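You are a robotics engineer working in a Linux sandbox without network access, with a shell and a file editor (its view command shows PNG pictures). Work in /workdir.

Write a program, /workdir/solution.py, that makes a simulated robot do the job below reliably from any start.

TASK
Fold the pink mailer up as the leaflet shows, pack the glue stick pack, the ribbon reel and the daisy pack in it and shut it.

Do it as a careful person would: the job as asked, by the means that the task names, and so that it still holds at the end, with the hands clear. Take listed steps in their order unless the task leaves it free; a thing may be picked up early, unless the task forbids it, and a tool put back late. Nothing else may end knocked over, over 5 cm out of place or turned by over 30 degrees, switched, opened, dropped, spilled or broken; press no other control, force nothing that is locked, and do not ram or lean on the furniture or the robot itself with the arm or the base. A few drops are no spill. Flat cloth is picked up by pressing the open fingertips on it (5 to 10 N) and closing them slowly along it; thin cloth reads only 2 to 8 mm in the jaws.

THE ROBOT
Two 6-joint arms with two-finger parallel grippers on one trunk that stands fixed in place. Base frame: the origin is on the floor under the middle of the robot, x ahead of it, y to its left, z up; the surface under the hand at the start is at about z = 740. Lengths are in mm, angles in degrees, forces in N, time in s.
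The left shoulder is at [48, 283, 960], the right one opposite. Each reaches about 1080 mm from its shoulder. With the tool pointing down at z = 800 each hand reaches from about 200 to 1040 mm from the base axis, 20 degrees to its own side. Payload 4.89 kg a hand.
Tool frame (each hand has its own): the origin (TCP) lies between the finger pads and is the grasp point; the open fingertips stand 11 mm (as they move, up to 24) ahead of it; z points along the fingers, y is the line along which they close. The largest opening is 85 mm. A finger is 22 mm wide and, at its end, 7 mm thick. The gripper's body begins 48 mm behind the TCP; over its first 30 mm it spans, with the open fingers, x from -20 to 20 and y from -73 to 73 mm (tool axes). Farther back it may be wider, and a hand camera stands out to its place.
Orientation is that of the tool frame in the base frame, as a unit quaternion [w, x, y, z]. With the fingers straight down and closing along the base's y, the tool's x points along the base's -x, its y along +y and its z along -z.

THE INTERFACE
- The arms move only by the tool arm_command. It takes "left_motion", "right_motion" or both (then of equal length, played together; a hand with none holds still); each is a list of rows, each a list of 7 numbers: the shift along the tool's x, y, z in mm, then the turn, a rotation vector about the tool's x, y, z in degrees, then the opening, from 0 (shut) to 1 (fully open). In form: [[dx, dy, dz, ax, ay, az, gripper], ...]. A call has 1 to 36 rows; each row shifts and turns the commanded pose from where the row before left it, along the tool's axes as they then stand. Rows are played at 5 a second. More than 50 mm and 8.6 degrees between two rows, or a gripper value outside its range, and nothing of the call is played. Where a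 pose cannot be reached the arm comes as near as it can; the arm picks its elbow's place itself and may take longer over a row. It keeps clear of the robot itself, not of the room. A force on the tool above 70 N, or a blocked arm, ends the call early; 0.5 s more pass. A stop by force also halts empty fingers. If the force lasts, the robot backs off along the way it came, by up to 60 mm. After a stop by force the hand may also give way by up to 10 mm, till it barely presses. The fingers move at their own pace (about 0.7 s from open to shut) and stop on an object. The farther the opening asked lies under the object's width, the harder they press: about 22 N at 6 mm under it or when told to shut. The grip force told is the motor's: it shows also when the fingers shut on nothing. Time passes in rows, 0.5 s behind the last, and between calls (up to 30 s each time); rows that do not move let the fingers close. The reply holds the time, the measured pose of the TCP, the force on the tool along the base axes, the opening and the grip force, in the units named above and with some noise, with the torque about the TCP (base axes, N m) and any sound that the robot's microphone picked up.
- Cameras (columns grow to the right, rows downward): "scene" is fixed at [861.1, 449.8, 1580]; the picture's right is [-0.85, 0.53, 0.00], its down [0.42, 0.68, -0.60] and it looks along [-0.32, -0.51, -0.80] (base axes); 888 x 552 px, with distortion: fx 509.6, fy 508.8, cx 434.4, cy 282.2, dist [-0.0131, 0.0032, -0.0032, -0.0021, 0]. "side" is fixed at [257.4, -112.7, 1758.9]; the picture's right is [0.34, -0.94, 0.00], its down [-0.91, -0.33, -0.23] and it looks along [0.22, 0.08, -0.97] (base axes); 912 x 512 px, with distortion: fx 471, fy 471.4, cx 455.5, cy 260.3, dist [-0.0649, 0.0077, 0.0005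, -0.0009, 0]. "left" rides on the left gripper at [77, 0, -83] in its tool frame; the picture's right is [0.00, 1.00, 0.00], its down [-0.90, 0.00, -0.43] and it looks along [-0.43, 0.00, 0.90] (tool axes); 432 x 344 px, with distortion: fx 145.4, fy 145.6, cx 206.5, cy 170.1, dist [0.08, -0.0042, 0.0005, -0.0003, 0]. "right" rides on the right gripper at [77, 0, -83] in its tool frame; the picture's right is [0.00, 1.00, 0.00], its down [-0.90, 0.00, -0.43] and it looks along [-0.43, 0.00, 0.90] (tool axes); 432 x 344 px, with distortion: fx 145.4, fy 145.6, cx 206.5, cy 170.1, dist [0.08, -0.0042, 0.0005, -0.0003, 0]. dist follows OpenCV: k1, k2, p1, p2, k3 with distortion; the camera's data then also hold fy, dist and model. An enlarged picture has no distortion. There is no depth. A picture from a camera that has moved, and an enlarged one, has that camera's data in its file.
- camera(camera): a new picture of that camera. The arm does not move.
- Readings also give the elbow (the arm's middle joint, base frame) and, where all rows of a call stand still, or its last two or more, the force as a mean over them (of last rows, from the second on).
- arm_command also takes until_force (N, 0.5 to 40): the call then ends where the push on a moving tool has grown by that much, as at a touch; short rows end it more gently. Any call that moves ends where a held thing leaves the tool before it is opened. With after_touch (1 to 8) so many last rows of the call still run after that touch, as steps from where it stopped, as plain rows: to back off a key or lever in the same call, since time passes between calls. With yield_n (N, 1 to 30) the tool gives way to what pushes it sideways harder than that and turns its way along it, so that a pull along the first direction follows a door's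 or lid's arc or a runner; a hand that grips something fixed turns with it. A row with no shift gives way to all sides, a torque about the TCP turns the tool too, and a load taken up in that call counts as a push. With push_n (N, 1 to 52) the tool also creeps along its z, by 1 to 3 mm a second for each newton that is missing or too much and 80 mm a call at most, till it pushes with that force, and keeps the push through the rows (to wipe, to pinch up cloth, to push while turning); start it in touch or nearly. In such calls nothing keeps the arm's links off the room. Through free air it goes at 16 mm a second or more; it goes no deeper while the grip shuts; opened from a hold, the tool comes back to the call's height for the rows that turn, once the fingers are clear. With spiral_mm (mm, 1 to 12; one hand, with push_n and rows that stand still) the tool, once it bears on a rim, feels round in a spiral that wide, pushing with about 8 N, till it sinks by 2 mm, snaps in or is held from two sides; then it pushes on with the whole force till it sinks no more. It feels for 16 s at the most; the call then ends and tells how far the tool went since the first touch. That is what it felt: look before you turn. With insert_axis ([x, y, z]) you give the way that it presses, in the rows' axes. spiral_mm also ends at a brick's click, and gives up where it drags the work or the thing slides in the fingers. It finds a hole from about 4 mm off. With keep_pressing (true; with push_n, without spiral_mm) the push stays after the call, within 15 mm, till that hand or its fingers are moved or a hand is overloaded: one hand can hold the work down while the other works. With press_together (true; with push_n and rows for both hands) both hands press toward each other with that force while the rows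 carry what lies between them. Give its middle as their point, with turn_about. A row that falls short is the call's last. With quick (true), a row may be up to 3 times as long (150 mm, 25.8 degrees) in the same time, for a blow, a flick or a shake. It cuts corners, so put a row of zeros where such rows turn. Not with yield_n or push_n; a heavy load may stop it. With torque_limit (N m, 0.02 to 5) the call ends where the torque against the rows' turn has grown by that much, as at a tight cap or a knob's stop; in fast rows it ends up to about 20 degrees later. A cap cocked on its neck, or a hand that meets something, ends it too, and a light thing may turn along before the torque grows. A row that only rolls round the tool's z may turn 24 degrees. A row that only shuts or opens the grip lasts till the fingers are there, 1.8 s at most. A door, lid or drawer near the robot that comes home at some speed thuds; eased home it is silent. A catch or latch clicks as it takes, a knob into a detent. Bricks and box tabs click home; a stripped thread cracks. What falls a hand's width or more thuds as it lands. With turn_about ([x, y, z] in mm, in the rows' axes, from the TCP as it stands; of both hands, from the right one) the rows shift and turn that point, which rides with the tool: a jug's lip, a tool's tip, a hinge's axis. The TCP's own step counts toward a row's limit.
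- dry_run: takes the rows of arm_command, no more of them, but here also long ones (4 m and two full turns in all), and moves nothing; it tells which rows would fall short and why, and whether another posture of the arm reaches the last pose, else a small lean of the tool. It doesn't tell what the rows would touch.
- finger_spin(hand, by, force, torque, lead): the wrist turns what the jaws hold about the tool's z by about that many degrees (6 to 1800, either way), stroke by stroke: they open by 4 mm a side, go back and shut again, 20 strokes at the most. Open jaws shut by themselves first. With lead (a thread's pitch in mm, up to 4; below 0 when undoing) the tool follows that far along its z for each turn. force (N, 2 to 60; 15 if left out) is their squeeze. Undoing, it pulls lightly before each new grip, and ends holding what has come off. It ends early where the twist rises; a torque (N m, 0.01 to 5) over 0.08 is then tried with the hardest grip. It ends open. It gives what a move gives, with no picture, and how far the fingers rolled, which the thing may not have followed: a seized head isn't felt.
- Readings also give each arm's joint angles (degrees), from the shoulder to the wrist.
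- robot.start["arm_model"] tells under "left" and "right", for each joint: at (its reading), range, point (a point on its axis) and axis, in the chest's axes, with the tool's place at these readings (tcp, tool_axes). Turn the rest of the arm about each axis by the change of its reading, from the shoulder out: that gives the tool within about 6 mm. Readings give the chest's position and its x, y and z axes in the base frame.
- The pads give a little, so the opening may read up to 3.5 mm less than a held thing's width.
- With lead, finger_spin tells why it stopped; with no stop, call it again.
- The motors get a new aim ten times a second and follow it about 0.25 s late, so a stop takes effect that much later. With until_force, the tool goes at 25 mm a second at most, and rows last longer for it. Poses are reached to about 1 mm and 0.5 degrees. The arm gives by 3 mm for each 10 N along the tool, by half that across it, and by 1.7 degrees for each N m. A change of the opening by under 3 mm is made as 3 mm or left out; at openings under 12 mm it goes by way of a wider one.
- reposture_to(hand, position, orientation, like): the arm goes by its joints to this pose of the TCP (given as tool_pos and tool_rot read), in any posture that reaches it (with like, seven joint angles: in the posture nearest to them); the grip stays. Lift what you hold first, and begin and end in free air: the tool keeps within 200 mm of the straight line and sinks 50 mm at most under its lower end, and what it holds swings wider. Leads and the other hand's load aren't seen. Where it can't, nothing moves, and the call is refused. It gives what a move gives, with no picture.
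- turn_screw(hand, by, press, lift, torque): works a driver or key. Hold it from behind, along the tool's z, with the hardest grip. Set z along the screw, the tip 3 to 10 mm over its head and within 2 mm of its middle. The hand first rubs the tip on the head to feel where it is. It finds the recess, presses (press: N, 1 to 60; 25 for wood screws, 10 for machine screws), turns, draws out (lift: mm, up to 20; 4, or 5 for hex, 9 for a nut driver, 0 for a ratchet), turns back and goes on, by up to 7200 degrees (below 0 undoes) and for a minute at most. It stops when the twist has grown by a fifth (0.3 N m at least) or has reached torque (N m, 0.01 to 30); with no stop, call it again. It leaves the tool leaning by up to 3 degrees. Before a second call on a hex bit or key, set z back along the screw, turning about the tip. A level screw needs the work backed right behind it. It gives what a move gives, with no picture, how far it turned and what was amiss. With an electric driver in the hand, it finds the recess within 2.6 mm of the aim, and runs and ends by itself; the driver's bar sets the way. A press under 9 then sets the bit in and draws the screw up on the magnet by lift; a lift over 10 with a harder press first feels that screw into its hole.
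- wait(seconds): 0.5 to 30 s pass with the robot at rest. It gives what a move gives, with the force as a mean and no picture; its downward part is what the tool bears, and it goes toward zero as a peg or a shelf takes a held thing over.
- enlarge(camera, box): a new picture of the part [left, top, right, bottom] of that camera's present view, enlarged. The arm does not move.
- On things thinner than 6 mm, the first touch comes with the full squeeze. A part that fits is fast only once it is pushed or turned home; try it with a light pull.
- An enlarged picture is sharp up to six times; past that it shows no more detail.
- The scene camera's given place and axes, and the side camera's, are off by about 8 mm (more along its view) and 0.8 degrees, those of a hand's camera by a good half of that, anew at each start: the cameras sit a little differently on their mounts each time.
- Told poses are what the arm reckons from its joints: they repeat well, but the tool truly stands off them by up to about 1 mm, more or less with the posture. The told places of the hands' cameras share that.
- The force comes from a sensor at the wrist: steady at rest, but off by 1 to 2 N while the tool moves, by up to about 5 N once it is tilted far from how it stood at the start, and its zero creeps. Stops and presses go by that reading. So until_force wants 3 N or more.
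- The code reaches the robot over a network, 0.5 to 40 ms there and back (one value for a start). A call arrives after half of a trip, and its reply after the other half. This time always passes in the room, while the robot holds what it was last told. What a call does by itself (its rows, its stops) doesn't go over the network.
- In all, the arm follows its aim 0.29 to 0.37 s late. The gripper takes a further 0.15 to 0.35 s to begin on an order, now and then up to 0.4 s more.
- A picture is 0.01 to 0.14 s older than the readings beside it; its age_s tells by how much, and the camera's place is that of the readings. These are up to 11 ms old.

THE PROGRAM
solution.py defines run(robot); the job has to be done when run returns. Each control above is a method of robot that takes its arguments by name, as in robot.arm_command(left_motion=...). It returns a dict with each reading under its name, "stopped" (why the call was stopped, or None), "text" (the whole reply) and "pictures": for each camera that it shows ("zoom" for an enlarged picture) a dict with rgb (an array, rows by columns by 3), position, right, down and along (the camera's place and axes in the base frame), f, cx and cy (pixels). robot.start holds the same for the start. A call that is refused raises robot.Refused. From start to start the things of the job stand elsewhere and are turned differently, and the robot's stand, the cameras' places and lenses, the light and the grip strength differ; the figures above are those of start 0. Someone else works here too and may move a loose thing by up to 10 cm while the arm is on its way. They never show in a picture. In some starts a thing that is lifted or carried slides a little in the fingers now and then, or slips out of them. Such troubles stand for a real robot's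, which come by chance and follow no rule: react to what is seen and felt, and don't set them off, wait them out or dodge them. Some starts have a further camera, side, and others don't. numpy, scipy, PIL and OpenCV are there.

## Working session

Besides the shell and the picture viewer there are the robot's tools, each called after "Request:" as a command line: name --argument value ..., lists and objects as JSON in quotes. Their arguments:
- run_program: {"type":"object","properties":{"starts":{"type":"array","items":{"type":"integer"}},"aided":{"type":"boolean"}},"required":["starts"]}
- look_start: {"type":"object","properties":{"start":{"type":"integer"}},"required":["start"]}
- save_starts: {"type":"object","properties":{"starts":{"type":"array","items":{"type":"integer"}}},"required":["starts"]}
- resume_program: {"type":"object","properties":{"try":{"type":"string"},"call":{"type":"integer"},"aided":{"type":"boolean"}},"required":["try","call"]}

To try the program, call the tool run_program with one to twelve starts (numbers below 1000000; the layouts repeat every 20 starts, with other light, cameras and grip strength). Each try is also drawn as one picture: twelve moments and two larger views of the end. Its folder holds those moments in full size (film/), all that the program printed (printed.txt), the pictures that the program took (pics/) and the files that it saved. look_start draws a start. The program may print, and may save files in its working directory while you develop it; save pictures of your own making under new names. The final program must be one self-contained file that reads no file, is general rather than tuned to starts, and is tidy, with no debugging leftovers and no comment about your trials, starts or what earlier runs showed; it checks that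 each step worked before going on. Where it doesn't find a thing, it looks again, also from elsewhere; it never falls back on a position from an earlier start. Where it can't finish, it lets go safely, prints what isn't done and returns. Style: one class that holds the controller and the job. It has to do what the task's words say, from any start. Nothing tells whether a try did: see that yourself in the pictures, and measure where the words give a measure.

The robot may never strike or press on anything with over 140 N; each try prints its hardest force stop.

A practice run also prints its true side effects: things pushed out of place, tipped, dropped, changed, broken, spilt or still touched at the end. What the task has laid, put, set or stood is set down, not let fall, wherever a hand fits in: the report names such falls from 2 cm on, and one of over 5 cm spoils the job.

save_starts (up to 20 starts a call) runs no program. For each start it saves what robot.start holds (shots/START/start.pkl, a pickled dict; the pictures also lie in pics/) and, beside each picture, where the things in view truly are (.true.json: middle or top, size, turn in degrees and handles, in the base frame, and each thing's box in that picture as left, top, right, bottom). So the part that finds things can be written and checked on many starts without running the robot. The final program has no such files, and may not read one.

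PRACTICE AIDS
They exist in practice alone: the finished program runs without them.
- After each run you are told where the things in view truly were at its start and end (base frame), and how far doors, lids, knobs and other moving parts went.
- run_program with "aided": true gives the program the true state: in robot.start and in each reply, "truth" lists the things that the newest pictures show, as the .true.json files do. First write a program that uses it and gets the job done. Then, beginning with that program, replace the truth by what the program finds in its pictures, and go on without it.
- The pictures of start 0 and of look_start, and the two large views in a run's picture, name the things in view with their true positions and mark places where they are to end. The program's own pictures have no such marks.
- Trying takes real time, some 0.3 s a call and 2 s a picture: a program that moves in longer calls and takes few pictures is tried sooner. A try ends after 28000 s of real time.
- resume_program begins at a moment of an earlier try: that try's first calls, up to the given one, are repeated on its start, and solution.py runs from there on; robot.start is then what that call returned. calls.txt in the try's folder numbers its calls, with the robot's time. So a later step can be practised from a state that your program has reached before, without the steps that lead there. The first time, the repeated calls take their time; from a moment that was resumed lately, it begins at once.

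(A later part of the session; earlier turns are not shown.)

View /workdir/v/scenes0.jpg

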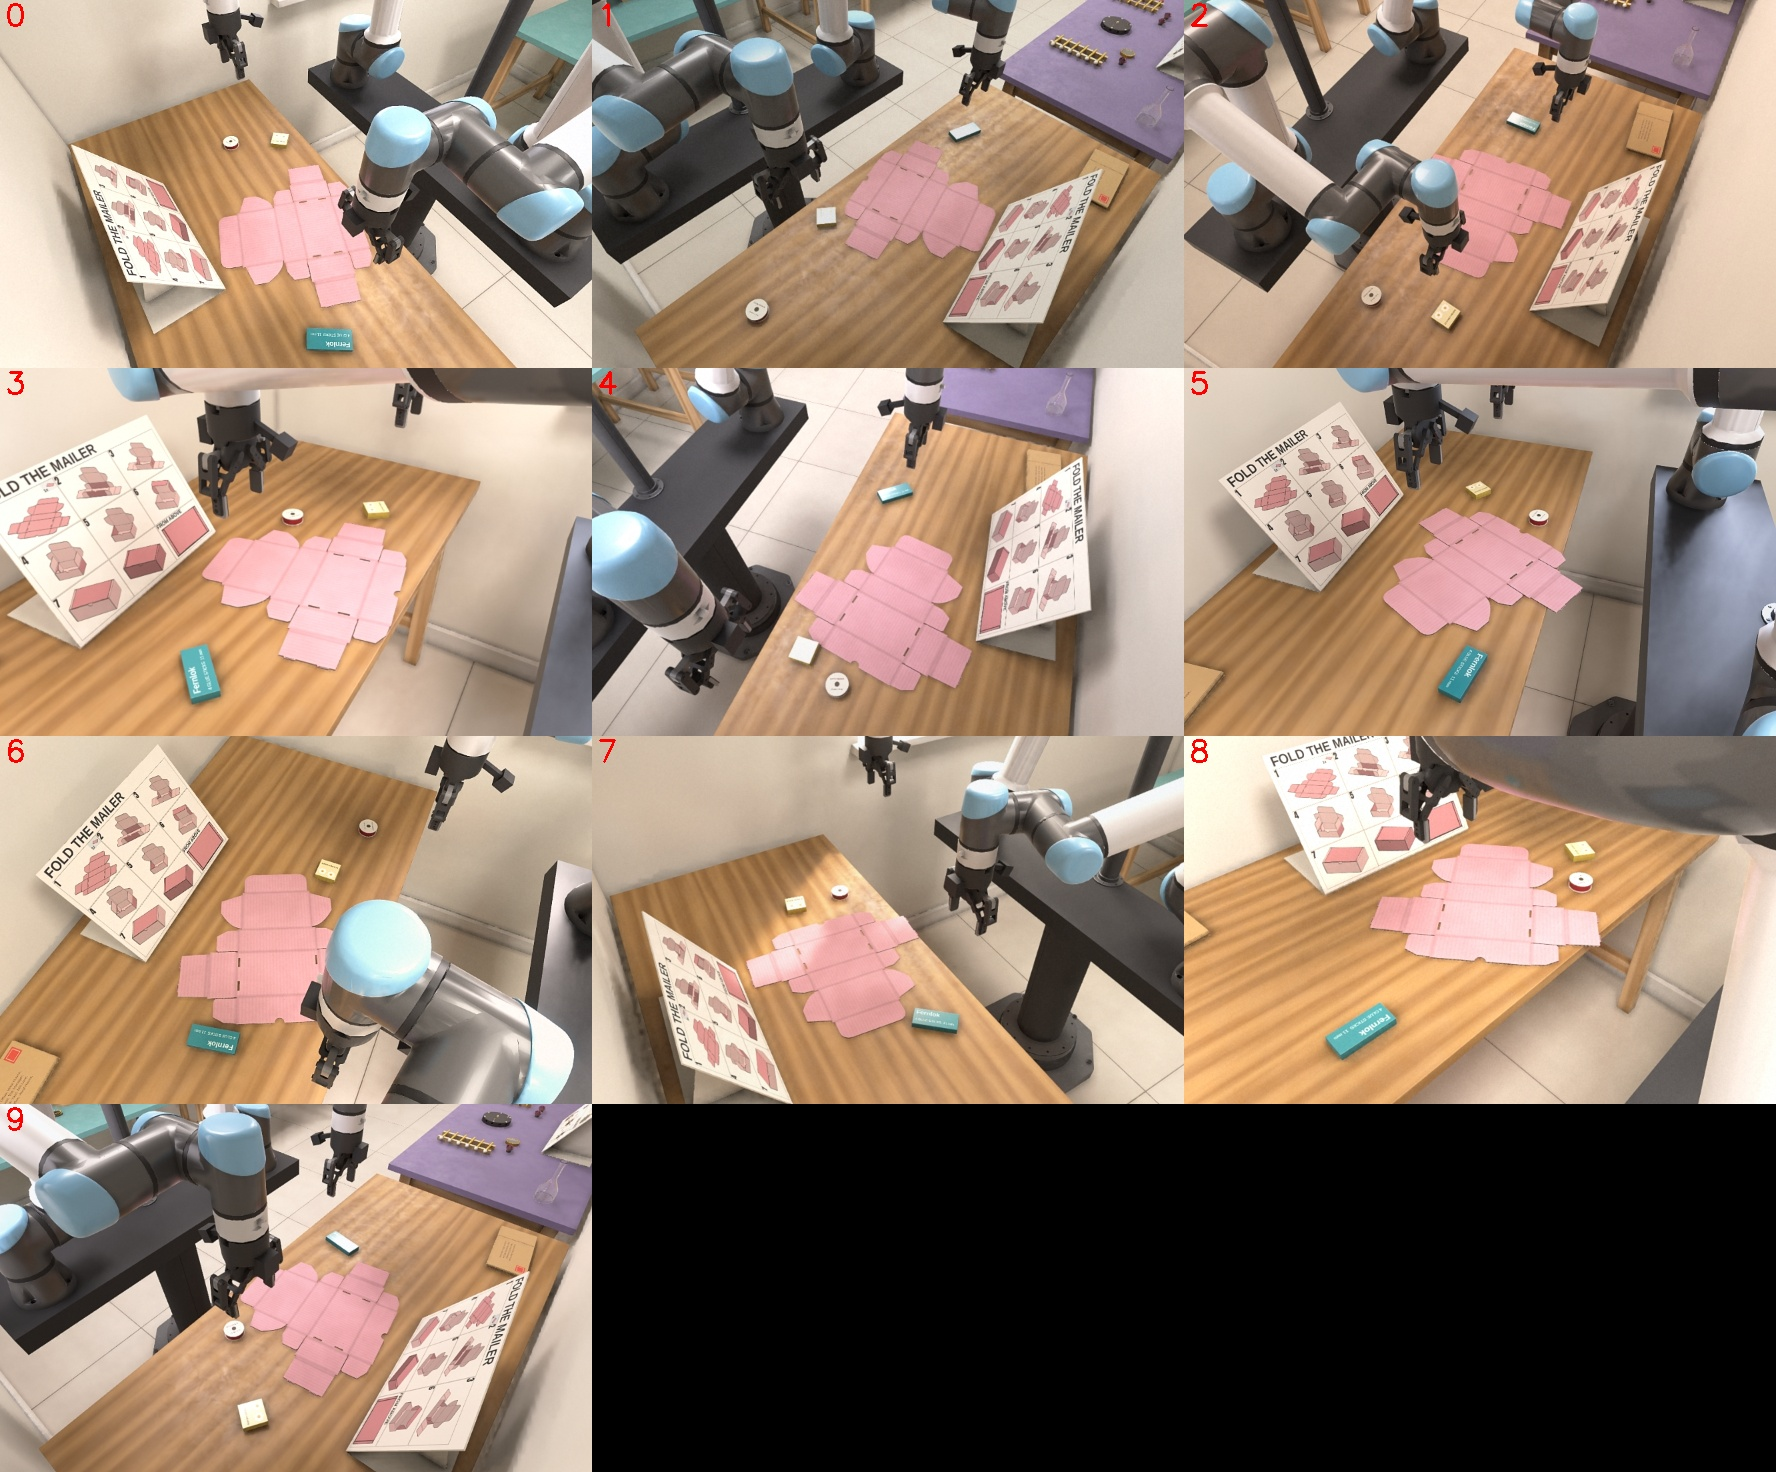

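View /workdir/v/scenes1.jpg

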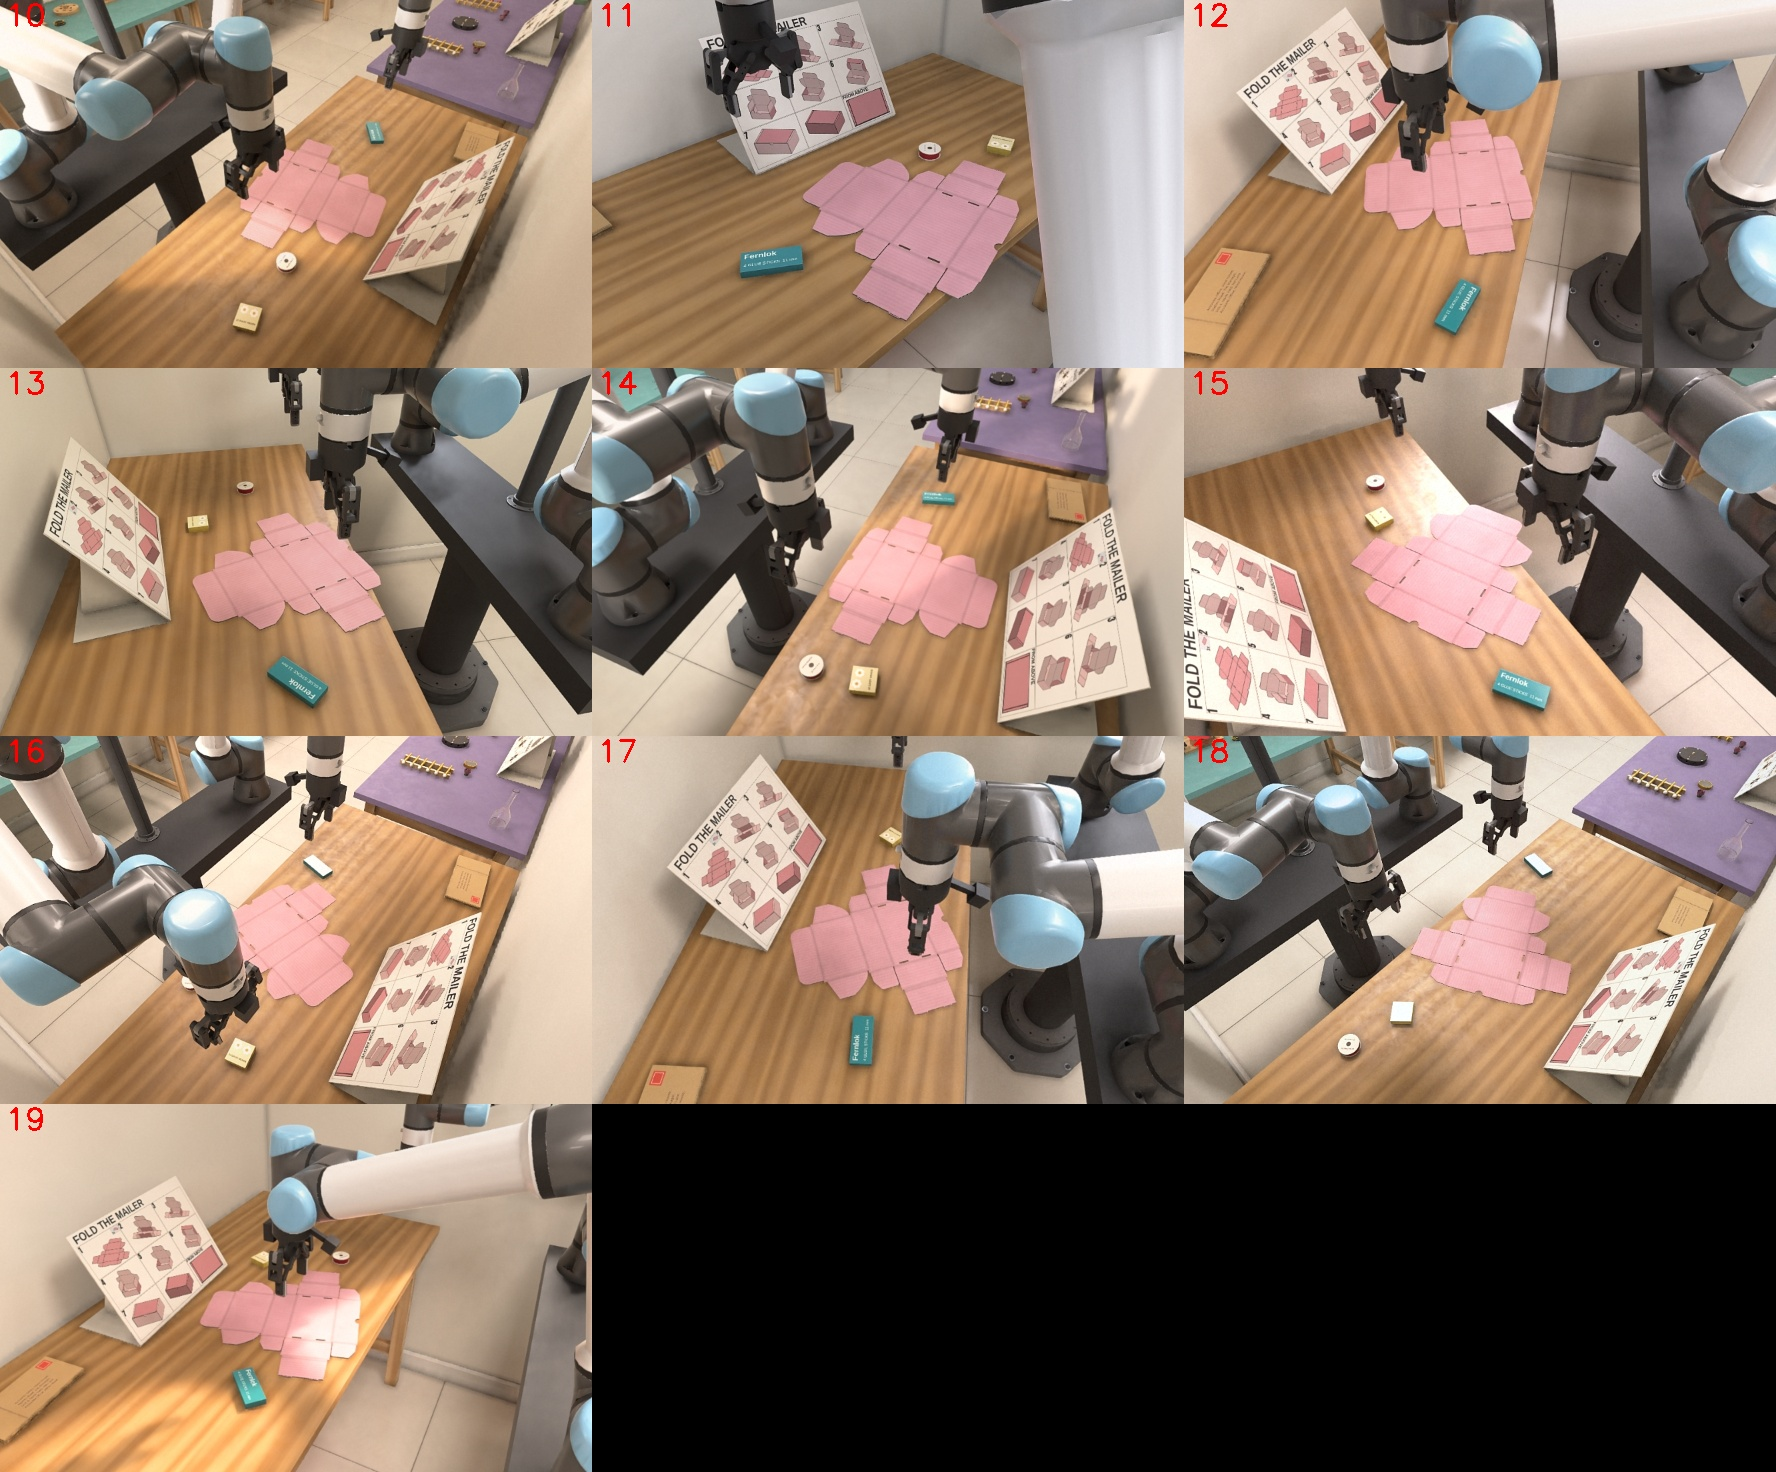

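```bash
cd /workdir; cat > solution.py <<'E'
import numpy as np, cv2, json
def save(r,n,k='zoom'):
    p=r['pictures'][k]
    cv2.imwrite(n+'.png',cv2.cvtColor(p['rgb'],cv2.COLOR_RGB2BGR))
    json.dump({a:(np.asarray(b).tolist() if not isinstance(b,str) else b) for a,b in p.items() if a!='rgb'},open(n+'.json','w'))
    print(n,p['rgb'].shape,r['text'])
def run(robot):
    print(json.dumps(robot.start.get('truth'),indent=0)[:200])
    for t in robot.start.get('truth') or []: print(t)
    save(robot.enlarge(camera='scene',box=[50,40,350,340]),'leaf')
    save(robot.enlarge(camera='scene',box=[60,110,210,240]),'leaf1')
    save(robot.enlarge(camera='scene',box=[160,70,310,200]),'leaf2')
    save(robot.enlarge(camera='scene',box=[100,190,250,330]),'leaf3')
    save(robot.enlarge(camera='scene',box=[200,140,350,270]),'leaf4')
    save(robot.enlarge(camera='scene',box=[280,190,630,420]),'blank')
    print([m for m in dir(robot) if not m.startswith('_')])
E
```

```text
(no output)
```

Request:
run_program --starts '[5]' --aided true

```text
start 5: the program ran to its end; ended at 1 s after 6 calls; force stops 0; side effects: none; picture: runs/002_start5/film.png
truly, at the start (base frame, mm): pink mailer middle [525.0, -74.0, 741.0], turned -25.0 degrees; glue stick pack middle [471.0, 274.0, 748.0], turned 81.0 degrees; pink mailer inside top [527.0, -70.0, 743.0], turned -25.0 degrees; ribbon reel middle [449.0, -244.0, 749.0], turned -103.0 degrees; daisy pack middle [652.0, -322.0, 749.0], turned -125.0 degrees; pink mailer right front ear middle [598.0, -203.0, 741.0], turned to -0.0 degrees (shut 90.0, open 0.0); pink mailer lid middle [598.0, 85.0, 741.0], turned to -0.0 degrees (shut 90.0, open 0.0); pink mailer tuck flap middle [633.0, 160.0, 741.0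], turned to -0.0 degrees (shut 90.0, open 0.0); pink mailer back wall middle [562.0, 6.0, 741.0], turned to -0.0 degrees (shut 90.0, open 0.0); pink mailer front wall middle [488.0, -153.0, 741.0], turned to 0.0 degrees (shut 90.0, open 0.0); pink mailer right lid wing middle [698.0, 39.0, 741.0], turned to 0.0 degrees (shut 90.0, open 0.0); pink mailer left lid wing middle [498.0, 131.0, 741.0], turned to 0.0 degrees (shut 90.0, open 0.0); pink mailer right outer wall middle [643.0, -128.0, 741.0], turned to -0.0 degrees (shut 90.0, open 0.0); pink mailer right wall top middle [675.0, -143.0, 741.0], turned to 0.0 degrees (shut 90.0, open 0.0); pink mailer right inner wall middle [706.0, -157.0, 741.0], turned to 0.0 degrees (shut 90.0, open 0.0); pink mailer right back ear middle [670.0, -45.0, 741.0], turned to 0.0 degrees (shut 90.0, open 0.0)
truly, at the end (base frame, mm): pink mailer middle [525.0, -74.0, 741.0], turned -25.0 degrees; glue stick pack middle [471.0, 274.0, 748.0], turned 81.0 degrees; pink mailer inside top [527.0, -70.0, 743.0], turned -25.0 degrees; ribbon reel middle [449.0, -244.0, 749.0], turned -103.0 degrees; daisy pack middle [652.0, -322.0, 749.0], turned -125.0 degrees; pink mailer right front ear middle [598.0, -203.0, 741.0], turned to -0.0 degrees (shut 90.0, open 0.0); pink mailer lid middle [598.0, 85.0, 741.0], turned to -0.0 degrees (shut 90.0, open 0.0); pink mailer tuck flap middle [633.0, 160.0, 741.0], turned to -0.0 degrees (shut 90.0, open 0.0); pink mailer back wall middle [562.0, 6.0, 741.0], turned to -0.0 degrees (shut 90.0, open 0.0); pink mailer front wall middle [488.0, -153.0, 741.0], turned to 0.0 degrees (shut 90.0, open 0.0); pink mailer right lid wing middle [698.0, 39.0, 741.0], turned to 0.0 degrees (shut 90.0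, open 0.0); pink mailer left lid wing middle [498.0, 131.0, 741.0], turned to 0.0 degrees (shut 90.0, open 0.0); pink mailer right outer wall middle [643.0, -128.0, 741.0], turned to -0.0 degrees (shut 90.0, open 0.0); pink mailer right wall top middle [675.0, -143.0, 741.0], turned to 0.0 degrees (shut 90.0, open 0.0); pink mailer right inner wall middle [706.0, -157.0, 741.0], turned to 0.0 degrees (shut 90.0, open 0.0); pink mailer right back ear middle [670.0, -45.0, 741.0], turned to 0.0 degrees (shut 90.0, open 0.0)
truly, parts that move: pink mailer right front ear turns from 90 (shut) to 0 (open) degrees: -0 at the start, -0 to -0 on the way, -0 at the end; pink mailer lid turns from 90 (shut) to 0 (open) degrees: -0 at the start, -0 to -0 on the way, -0 at the end; pink mailer tuck flap turns from 90 (shut) to 0 (open) degrees: -0 at the start, -0 to -0 on the way, -0 at the end; pink mailer back wall turns from 90 (shut) to 0 (open) degrees: -0 at the start, -0 to -0 on the way, -0 at the end; pink mailer front wall turns from 90 (shut) to 0 (open) degrees: 0 at the start, 0 to 0 on the way, 0 at the end; pink mailer right lid wing turns from 90 (shut) to 0 (open) degrees: 0 at the start, 0 to 0 on the way, 0 at the end; pink mailer left lid wing turns from 90 (shut) to 0 (open) degrees: 0 at the start, 0 to 0 on the way, 0 at the end; pink mailer right outer wall turns from 90 (shut) to 0 (open) degrees: -0 at the start, -0 to -0 on the way, -0 at the end
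w': -0.0, 'shut_open': [90.0, 0.0]}
{'name': 'pink mailer lid', 'centre': [598.0, 85.0, 741.0], 'moves': 'turns', 'axis': [0.91, -0.42, 0.0], 'pivot': [575.0, 35.0, 741.0], 'now': -0.0, 'shut_open': [90.0, 0.0]}
{'name': 'pink mailer tuck flap', 'centre': [633.0, 160.0, 741.0], 'handles': [[641.0, 178.0, 741.0]], 'moves': 'turns', 'axis': [0.91, -0.42, 0.0], 'pivot': [621.0, 134.0, 741.0], 'now': -0.0, 'shut_open': [90.0, 0.0]}
{'name': 'pink mailer back wall', 'centre': [562.0, 6.0, 741.0], 'moves': 'turns', 'axis': [0.91, -0.42, 0.0], 'pivot': [549.0, -22.0, 741.0], 'now': -0.0, 'shut_open': [90.0, 0.0]}
{'name': 'pink mailer front wall', 'centre': [488.0, -153.0, 741.0], 'moves': 'turns', 'axis': [-0.91, 0.42, 0.0], 'pivot': [501.0, -125.0, 741.0], 'now': 0.0, 'shut_open': [90.0, 0.0]}
{'name': 'pink mailer right lid wing', 'centre': [698.0, 39.0, 741.0], 'handles': [[724.0, 40.0, 741.0]], 'moves': 'turns', 'axis': [-0.42, -0.91, 0.0], 'pivot': [676.0, 47.0, 741.0], 'now': 0.0, 'shut_open': [90.0, 0.0]}
{'name': 'pink mailer left lid wing', 'centre': [498.0, 131.0, 741.0], 'handles': [[482.0, 151.0, 741.0]], 'moves': 'turns', 'axis': [0.42, 0.91, 0.0], 'pivot': [518.0, 120.0, 741.0], 'now': 0.0, 'shut_open': [90.0, 0.0]}
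{'name': 'pink mailer right outer wall', 'centre': [643.0, -128.0, 741.0], 'moves': 'turns', 'axis': [-0.42, -0.91, 0.0], 'pivot': [614.0, -115.0, 741.0], 'now': -0.0, 'shut_open': [90.0, 0.0]}
{'name': 'pink mailer right wall top', 'centre': [675.0, -143.0, 741.0], 'moves': 'turns', 'axis': [-0.42, -0.91, 0.0], 'pivot': [671.0, -141.0, 741.0], 'now': 0.0, 'shut_open': [90.0, 0.0]}
{'name': 'pink mailer right inner wall', 'centre': [706.0, -157.0, 741.0], 'handles': [[727.0, -167.0, 741.0]], 'moves': 'turns', 'axis': [-0.42, -0.91, 0.0], 'pivot': [678.0, -144.0, 741.0], 'now': 0.0, 'shut_open': [90.0, 0.0]}
{'name': 'pink mailer right back ear', 'centre': [670.0, -45.0, 741.0], 'handles': [[686.0, -57.0, 741.0]], 'moves': 'turns', 'axis': [-0.42, -0.91, 0.0], 'pivot': [648.0, -33.0, 741.0], 'now': 0.0, 'shut_open': [90.0, 0.0]}
leaf (549, 888, 3) 1.83 times; it has an f, cx and cy of its own
leaf1 (549, 888, 3) 4.22 times; it has an f, cx and cy of its own
leaf2 (549, 888, 3) 4.22 times; it has an f, cx and cy of its own
leaf3 (549, 888, 3) 3.91 times; it has an f, cx and cy of its own
leaf4 (549, 888, 3) 4.22 times; it has an f, cx and cy of its own
blank (549, 888, 3) 2.38 times; it has an f, cx and cy of its own
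['Refused', 'start']
```

```bash
cd /workdir; ls -R runs/002_start5; cat runs/002_start5/calls.txt
```

```text
runs/002_start5:
blank.json
blank.png
calls.txt
film
film.png
leaf.json
leaf.png
leaf1.json
leaf1.png
leaf2.json
leaf2.png
leaf3.json
leaf3.png
leaf4.json
leaf4.png
pics
printed.txt
solution.py

runs/002_start5/film:
00_0s.png
01_0s.png
02_0s.png
03_0s.png
04_0s.png
05_0s.png
06_1s.png
07_1s.png
08_1s.png
09_1s.png
10_1s.png
11_1s.png

runs/002_start5/pics:
000_left.json
000_left.png
000_right.json
000_right.png
000_scene.json
000_scene.png
000_side.json
000_side.png
001_zoom.json
001_zoom.png
002_zoom.json
002_zoom.png
003_zoom.json
003_zoom.png
004_zoom.json
004_zoom.png
005_zoom.json
005_zoom.png
006_zoom.json
006_zoom.png
1 0.1 s enlarge
2 0.3 s enlarge
3 0.3 s enlarge
4 0.4 s enlarge
5 0.6 s enlarge
6 0.7 s enlarge
```

View /workdir/runs/002_start5/leaf1.png

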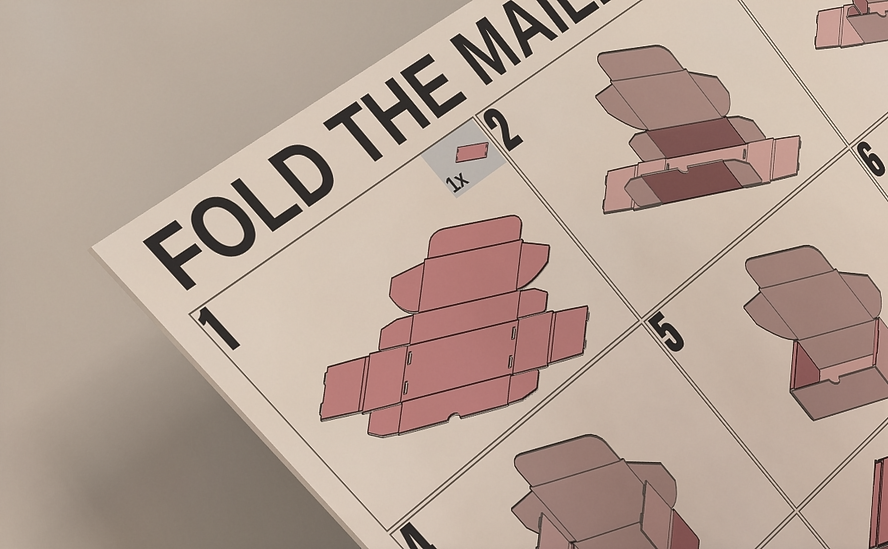

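View /workdir/runs/002_start5/leaf2.png

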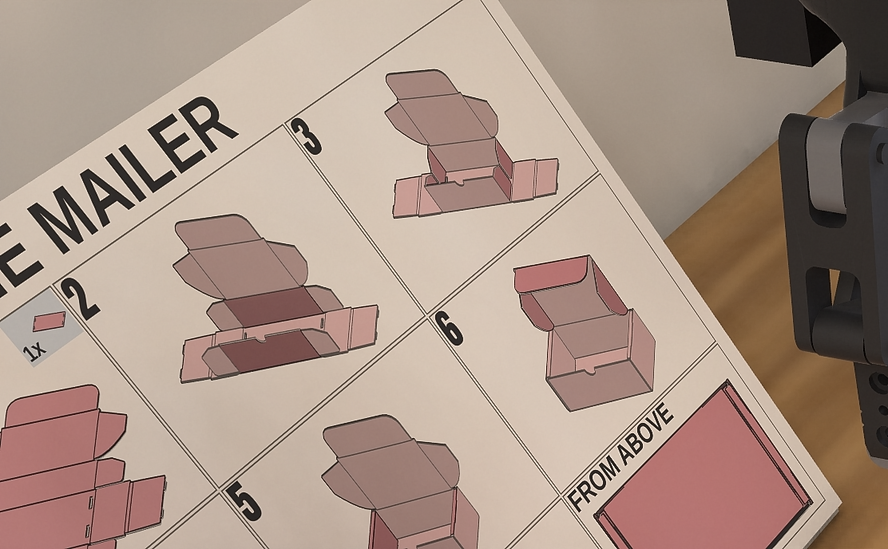

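View /workdir/runs/002_start5/leaf3.png

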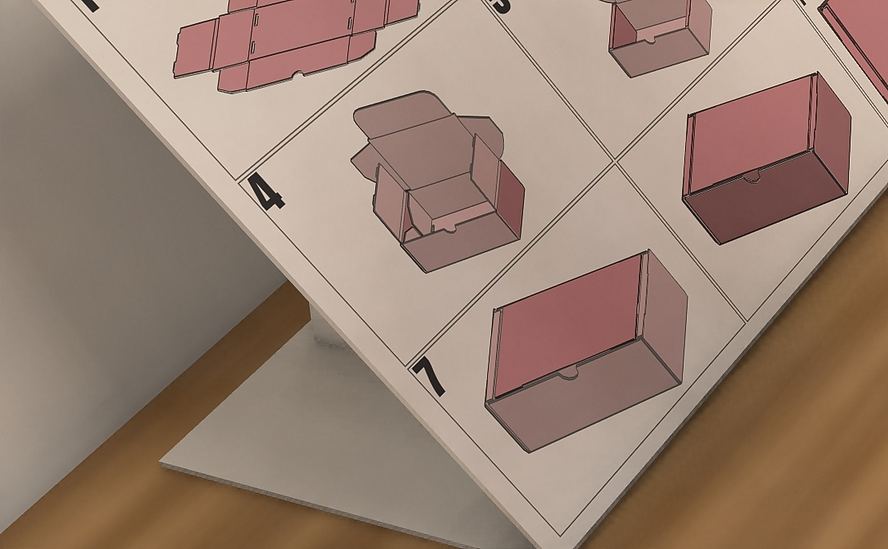

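View /workdir/runs/002_start5/blank.png

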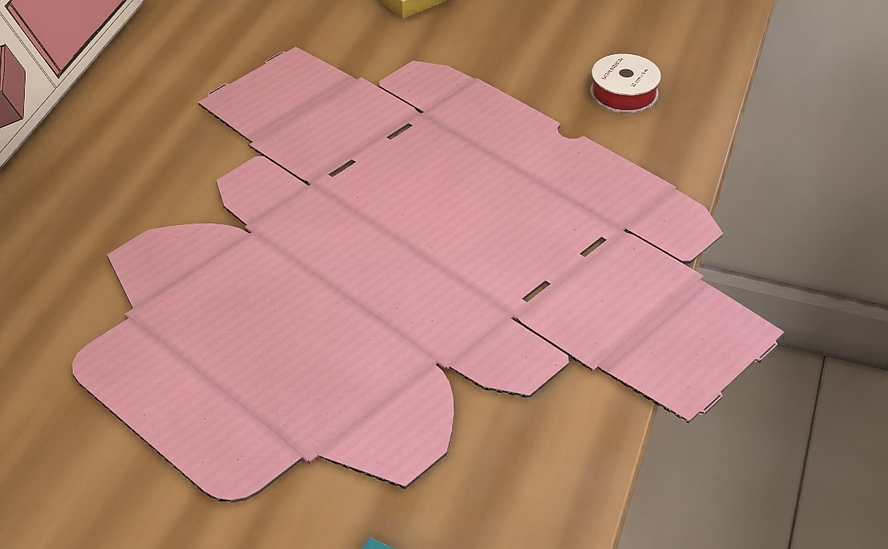

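```bash
cd /workdir; python3 - <<'E'
import json,pickle,numpy as np,cv2,collections
acc=collections.defaultdict(lambda:collections.defaultdict(list))
for i in range(20):
    th={}
    for c in ['scene','side','left','right']:
        for t in json.load(open(f'shots/{i}/pics/000_{c}.true.json'))['things']:
            th.setdefault(t['name'],t)
    m=th['pink mailer']; c=np.array(m['centre']); a=np.radians(m['yaw'])
    # refine yaw
    def loc(p,a): 
        d=np.array(p)-c; return np.array([d[0]*np.cos(a)+d[1]*np.sin(a),-d[0]*np.sin(a)+d[1]*np.cos(a),p[2]-740])
    if 'pink mailer lid' in th:
        l=loc(th['pink mailer lid']['centre'],a); a-=np.arctan2(l[0],l[1])
    for n,t in th.items():
        if n.startswith('pink'):
            for k in ['centre','pivot','top']:
                if k in t: acc[n][k].append(loc(t[k],a))
            if 'handles' in t: acc[n]['h'].append(loc(t['handles'][0],a))
    if 'leaflet' in th: print(i,th['leaflet'])
    print(i,[n for n in th if not n.startswith('pink')])
for n in sorted(acc):
    print(n,{k:(np.round(np.mean(v,0),1).tolist(),len(v)) for k,v in acc[n].items()})
E
```

```text
0 ['glue stick pack', 'ribbon reel', 'daisy pack']
1 ['glue stick pack', 'ribbon reel', 'daisy pack']
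2 ['glue stick pack', 'ribbon reel', 'daisy pack']
3 ['glue stick pack', 'ribbon reel', 'daisy pack']
4 {'name': 'leaflet', 'centre': [1022.0, 109.0, 873.0], 'size': [420.0, 193.0, 265.0], 'yaw': -85.0, 'tilt': 0, 'foot_top_z': [740.0, 1005.0], 'box': [576, 134, 750, 441]}
4 ['glue stick pack', 'ribbon reel', 'daisy pack', 'leaflet']
5 ['glue stick pack', 'ribbon reel', 'daisy pack']
6 ['glue stick pack', 'ribbon reel', 'daisy pack']
7 ['glue stick pack', 'ribbon reel', 'daisy pack']
8 ['glue stick pack', 'ribbon reel', 'daisy pack']
9 ['glue stick pack', 'ribbon reel', 'daisy pack']
10 ['glue stick pack', 'ribbon reel', 'daisy pack']
11 ['glue stick pack', 'ribbon reel', 'daisy pack']
12 ['glue stick pack', 'ribbon reel', 'daisy pack']
13 ['glue stick pack', 'ribbon reel', 'daisy pack']
14 ['glue stick pack', 'ribbon reel', 'daisy pack']
15 ['glue stick pack', 'ribbon reel', 'daisy pack']
16 ['glue stick pack', 'ribbon reel', 'daisy pack']
17 ['glue stick pack', 'ribbon reel', 'daisy pack']
18 ['glue stick pack', 'ribbon reel', 'daisy pack']
19 ['glue stick pack', 'ribbon reel', 'daisy pack']
pink mailer {'centre': ([0.0, 0.0, 1.0], 20)}
pink mailer back wall {'centre': ([0.1, 88.0, 1.0], 15), 'pivot': ([-0.0, 56.5, 1.0], 15)}
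pink mailer front wall {'centre': ([0.0, -87.8, 1.0], 9), 'pivot': ([-0.0, -56.5, 1.0], 9)}
pink mailer inside {'top': ([0.0, 4.0, 3.0], 20)}
pink mailer left back ear {'centre': ([-120.1, 86.5, 1.0], 17), 'pivot': ([-94.9, 88.6, 1.0], 17), 'h': ([-139.4, 82.4, 1.0], 17)}
pink mailer left front ear {'centre': ([-120.0, -86.6, 1.0], 14), 'pivot': ([-95.0, -88.7, 1.0], 14), 'h': ([-139.4, -83.0, 1.0], 14)}
pink mailer left inner wall {'centre': ([-199.2, -0.3, 1.0], 16), 'pivot': ([-168.0, -0.3, 1.0], 16), 'h': ([-222.2, -0.3, 1.0], 16)}
pink mailer left lid wing {'centre': ([-110.4, 174.7, 1.0], 17), 'pivot': ([-87.2, 172.8, 1.0], 17), 'h': ([-133.2, 186.2, 1.0], 17)}
pink mailer left outer wall {'centre': ([-129.9, -0.2, 1.0], 19), 'pivot': ([-98.4, -0.1, 1.0], 19)}
pink mailer left wall top {'centre': ([-164.9, -0.2, 1.0], 18), 'pivot': ([-161.3, -0.1, 1.0], 18)}
pink mailer lid {'centre': ([0.0, 174.4, 1.0], 15), 'pivot': ([-0.0, 119.4, 1.0], 15)}
pink mailer right back ear {'centre': ([119.8, 86.4, 1.0], 7), 'pivot': ([94.8, 88.6, 1.0], 7), 'h': ([139.4, 82.5, 1.0], 7)}
pink mailer right front ear {'centre': ([119.9, -86.7, 1.0], 12), 'pivot': ([94.9, -88.7, 1.0], 12), 'h': ([139.3, -82.6, 1.0], 12)}
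pink mailer right inner wall {'centre': ([199.0, 0.2, 1.0], 15), 'pivot': ([168.0, 0.1, 1.0], 15), 'h': ([222.3, 0.1, 1.0], 15)}
pink mailer right lid wing {'centre': ([110.3, 174.7, 1.0], 12), 'pivot': ([87.0, 172.8, 1.0], 12), 'h': ([132.9, 186.1, 1.0], 12)}
pink mailer right outer wall {'centre': ([130.1, -0.0, 1.0], 11), 'pivot': ([98.3, 0.1, 1.0], 11)}
pink mailer right wall top {'centre': ([164.9, 0.1, 1.0], 14), 'pivot': ([161.3, 0.0, 1.0], 14)}
pink mailer tuck flap {'centre': ([0.0, 257.1, 1.0], 8), 'pivot': ([0.1, 229.0, 1.0], 8), 'h': ([-0.1, 277.1, 1.0], 8)}
```

```bash
cd /workdir; python3 - <<'E'
import json,pickle,numpy as np,cv2
def proj(cam,P):
    d=P-np.array(cam['position']); x=d@np.array(cam['right']);y=d@np.array(cam['down']);z=d@np.array(cam['along'])
    x/=z;y/=z
    if 'dist' in cam:
        k1,k2,p1,p2,k3=cam['dist']; r=x*x+y*y; s=1+k1*r+k2*r*r
        x,y=x*s+2*p1*x*y+p2*(r+2*x*x),y*s+p1*(r+2*y*y)+2*p2*x*y
    return np.stack([cam['f']*x+cam['cx'],cam.get('fy',cam['f'])*y+cam['cy']],-1),z
ims=[]
for i in range(20):
    s=pickle.load(open(f'shots/{i}/start.pkl','rb'))
    xs=np.arange(1300,200,-3.);ys=np.arange(800,-800,-3.)
    X,Y=np.meshgrid(xs,ys,indexing='ij');P=np.stack([X,Y,X*0+740],-1)
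    cam=s['pictures']['side']
    uv,z=proj(cam,P)
    im=cv2.remap(cam['rgb'][...,::-1].copy(),uv[...,0].astype('f4'),uv[...,1].astype('f4'),cv2.INTER_LINEAR)
    for x in range(200,1300,100): cv2.line(im,(0,int((1300-x)/3)),(15,int((1300-x)/3)),(0,0,255),1);cv2.putText(im,str(x),(16,int((1300-x)/3)+4),0,.35,(0,0,255),1)
    cv2.line(im,(266,340),(266,366),(0,0,255),1)
    cv2.putText(im,str(i),(480,30),0,1,(0,0,255),2)
    ims.append(cv2.resize(im,None,fx=.75,fy=.75,interpolation=cv2.INTER_AREA))
cv2.imwrite('v/top.jpg',np.vstack([np.hstack(ims[r*4:r*4+4]) for r in range(5)]))
E
```

```text
(no output)
```

View /workdir/v/top.jpg

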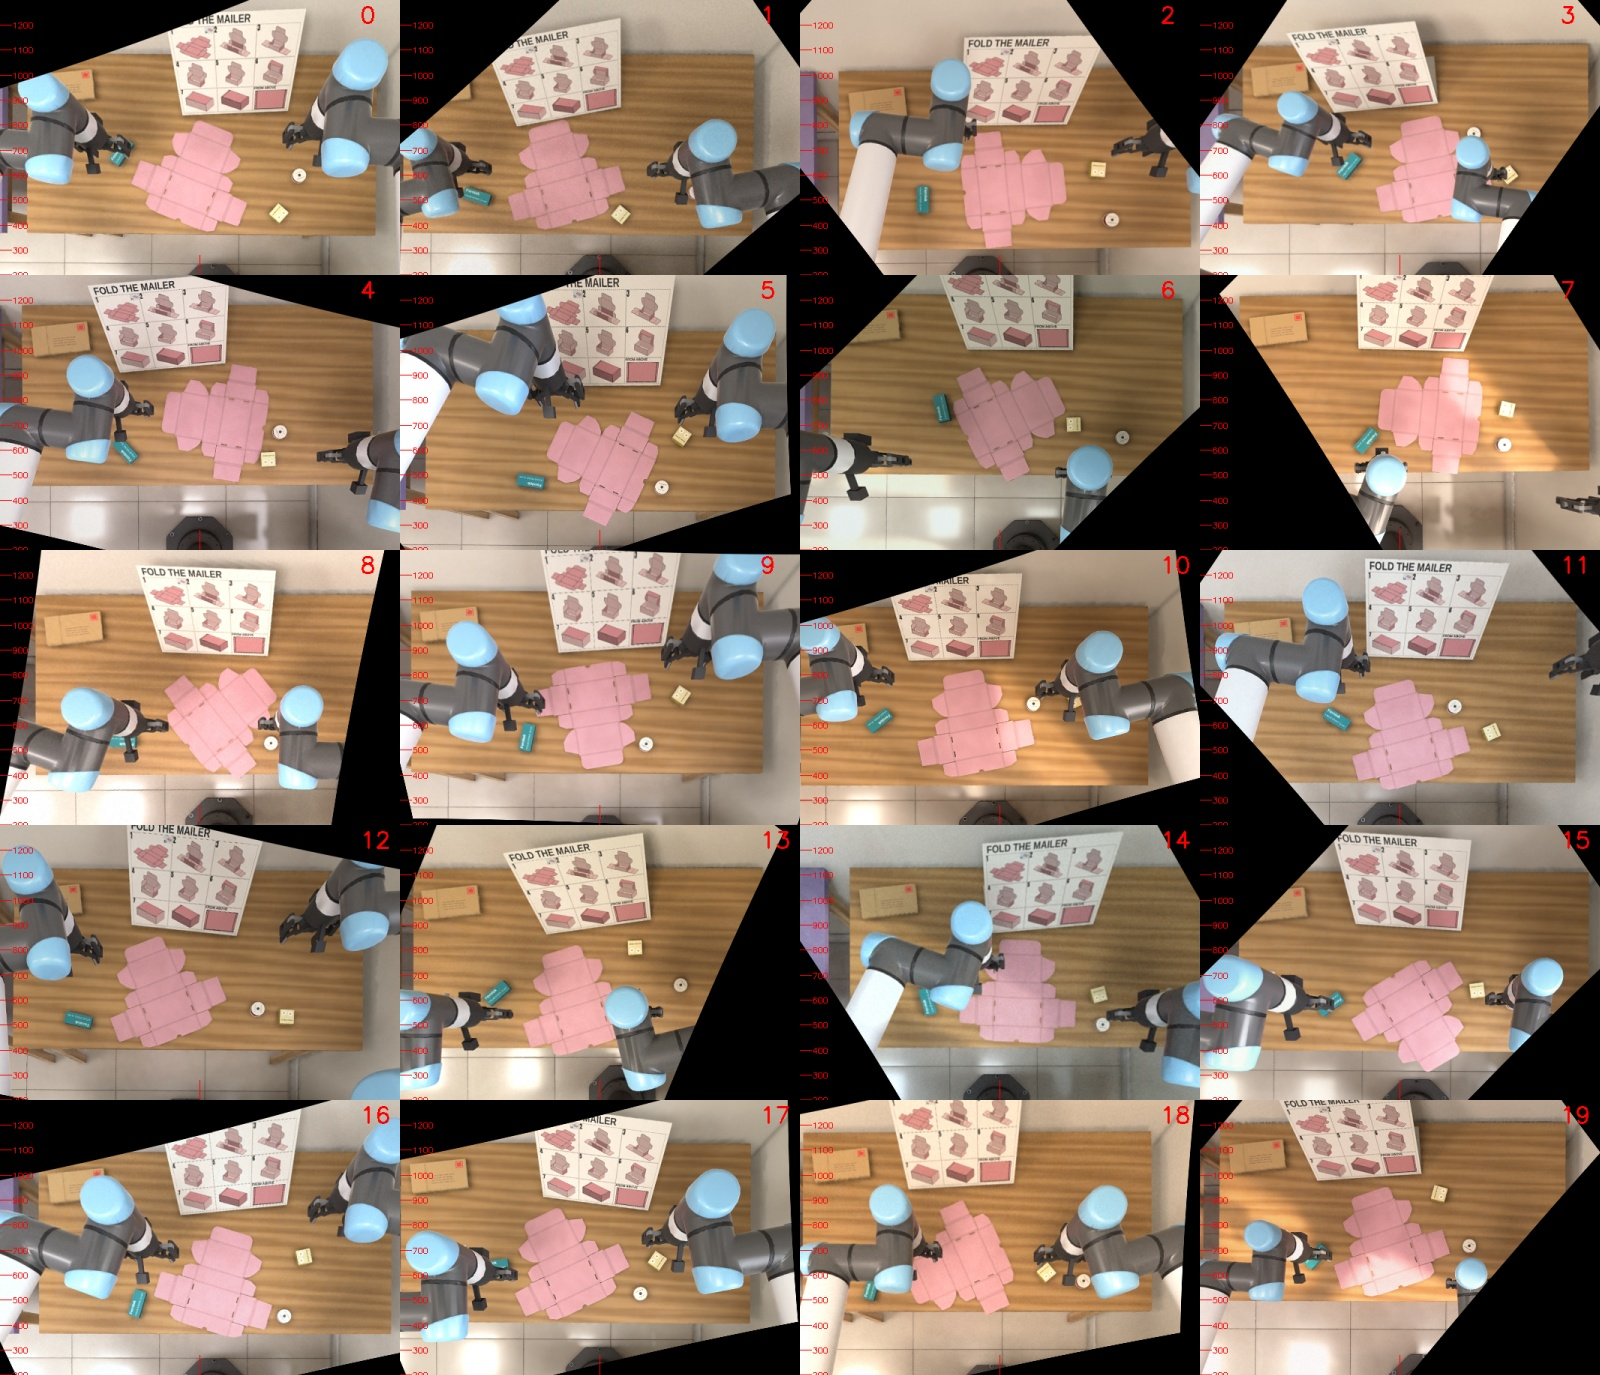

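```bash
cd /workdir; cat > tools.py <<'E'
import json,pickle,numpy as np,cv2
def proj(cam,P):
    d=np.asarray(P,float)-np.array(cam['position']); x=d@np.array(cam['right']);y=d@np.array(cam['down']);z=d@np.array(cam['along'])
    x=x/z;y=y/z
    if cam.get('dist') is not None:
        k1,k2,p1,p2,k3=cam['dist']; r=x*x+y*y; s=1+k1*r+k2*r*r
        x,y=x*s+2*p1*x*y+p2*(r+2*x*x),y*s+p1*(r+2*y*y)+2*p2*x*y
    return np.stack([cam['f']*x+cam['cx'],cam.get('fy',cam['f'])*y+cam['cy']],-1),z
def load(p):
    c=json.load(open(p+'.json')); c['rgb']=cv2.imread(p+'.png')[...,::-1].copy(); return c
E
cat > solution.py <<'E'
import numpy as np, cv2, json
def save(r,n,k='zoom'):
    p=r['pictures'][k]
    cv2.imwrite(n+'.png',cv2.cvtColor(p['rgb'],cv2.COLOR_RGB2BGR))
    json.dump({a:(np.asarray(b).tolist() if not isinstance(b,str) else b) for a,b in p.items() if a!='rgb'},open(n+'.json','w'))
def pix(cam,P):
    d=np.array(P)-cam['position']; z=d@cam['along']
    return cam['f']*(d@cam['right'])/z+cam['cx'],cam['f']*(d@cam['down'])/z+cam['cy']
def run(robot):
    c=robot.start['pictures']['side']
    u,v=pix(c,[736,-110,741])
    save(robot.enlarge(camera='side',box=[int(u-150),int(v-130),int(u+150),int(v+130)]),'blank')
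    c=robot.start['pictures']['scene']
    u,v=pix(c,np.array(robot.start['left_tool_pos'])+[0,0,50])
    save(robot.enlarge(camera='scene',box=[int(u-60),int(v-70),int(u+60),int(v+50)]),'g_open')
    r=robot.arm_command(left_motion=[[0,0,0,0,0,0,0]]*4)
    print(r['text'],r.keys(),r['pictures'].keys())
    save(robot.enlarge(camera='scene',box=[int(u-60),int(v-70),int(u+60),int(v+50)]),'g_shut')
    r=robot.dry_run(left_motion=[[0,0,0,0,80,0,0],[-900,0,0,0,0,0,0]])
    print(r)
E
```

```text
(no output)
```

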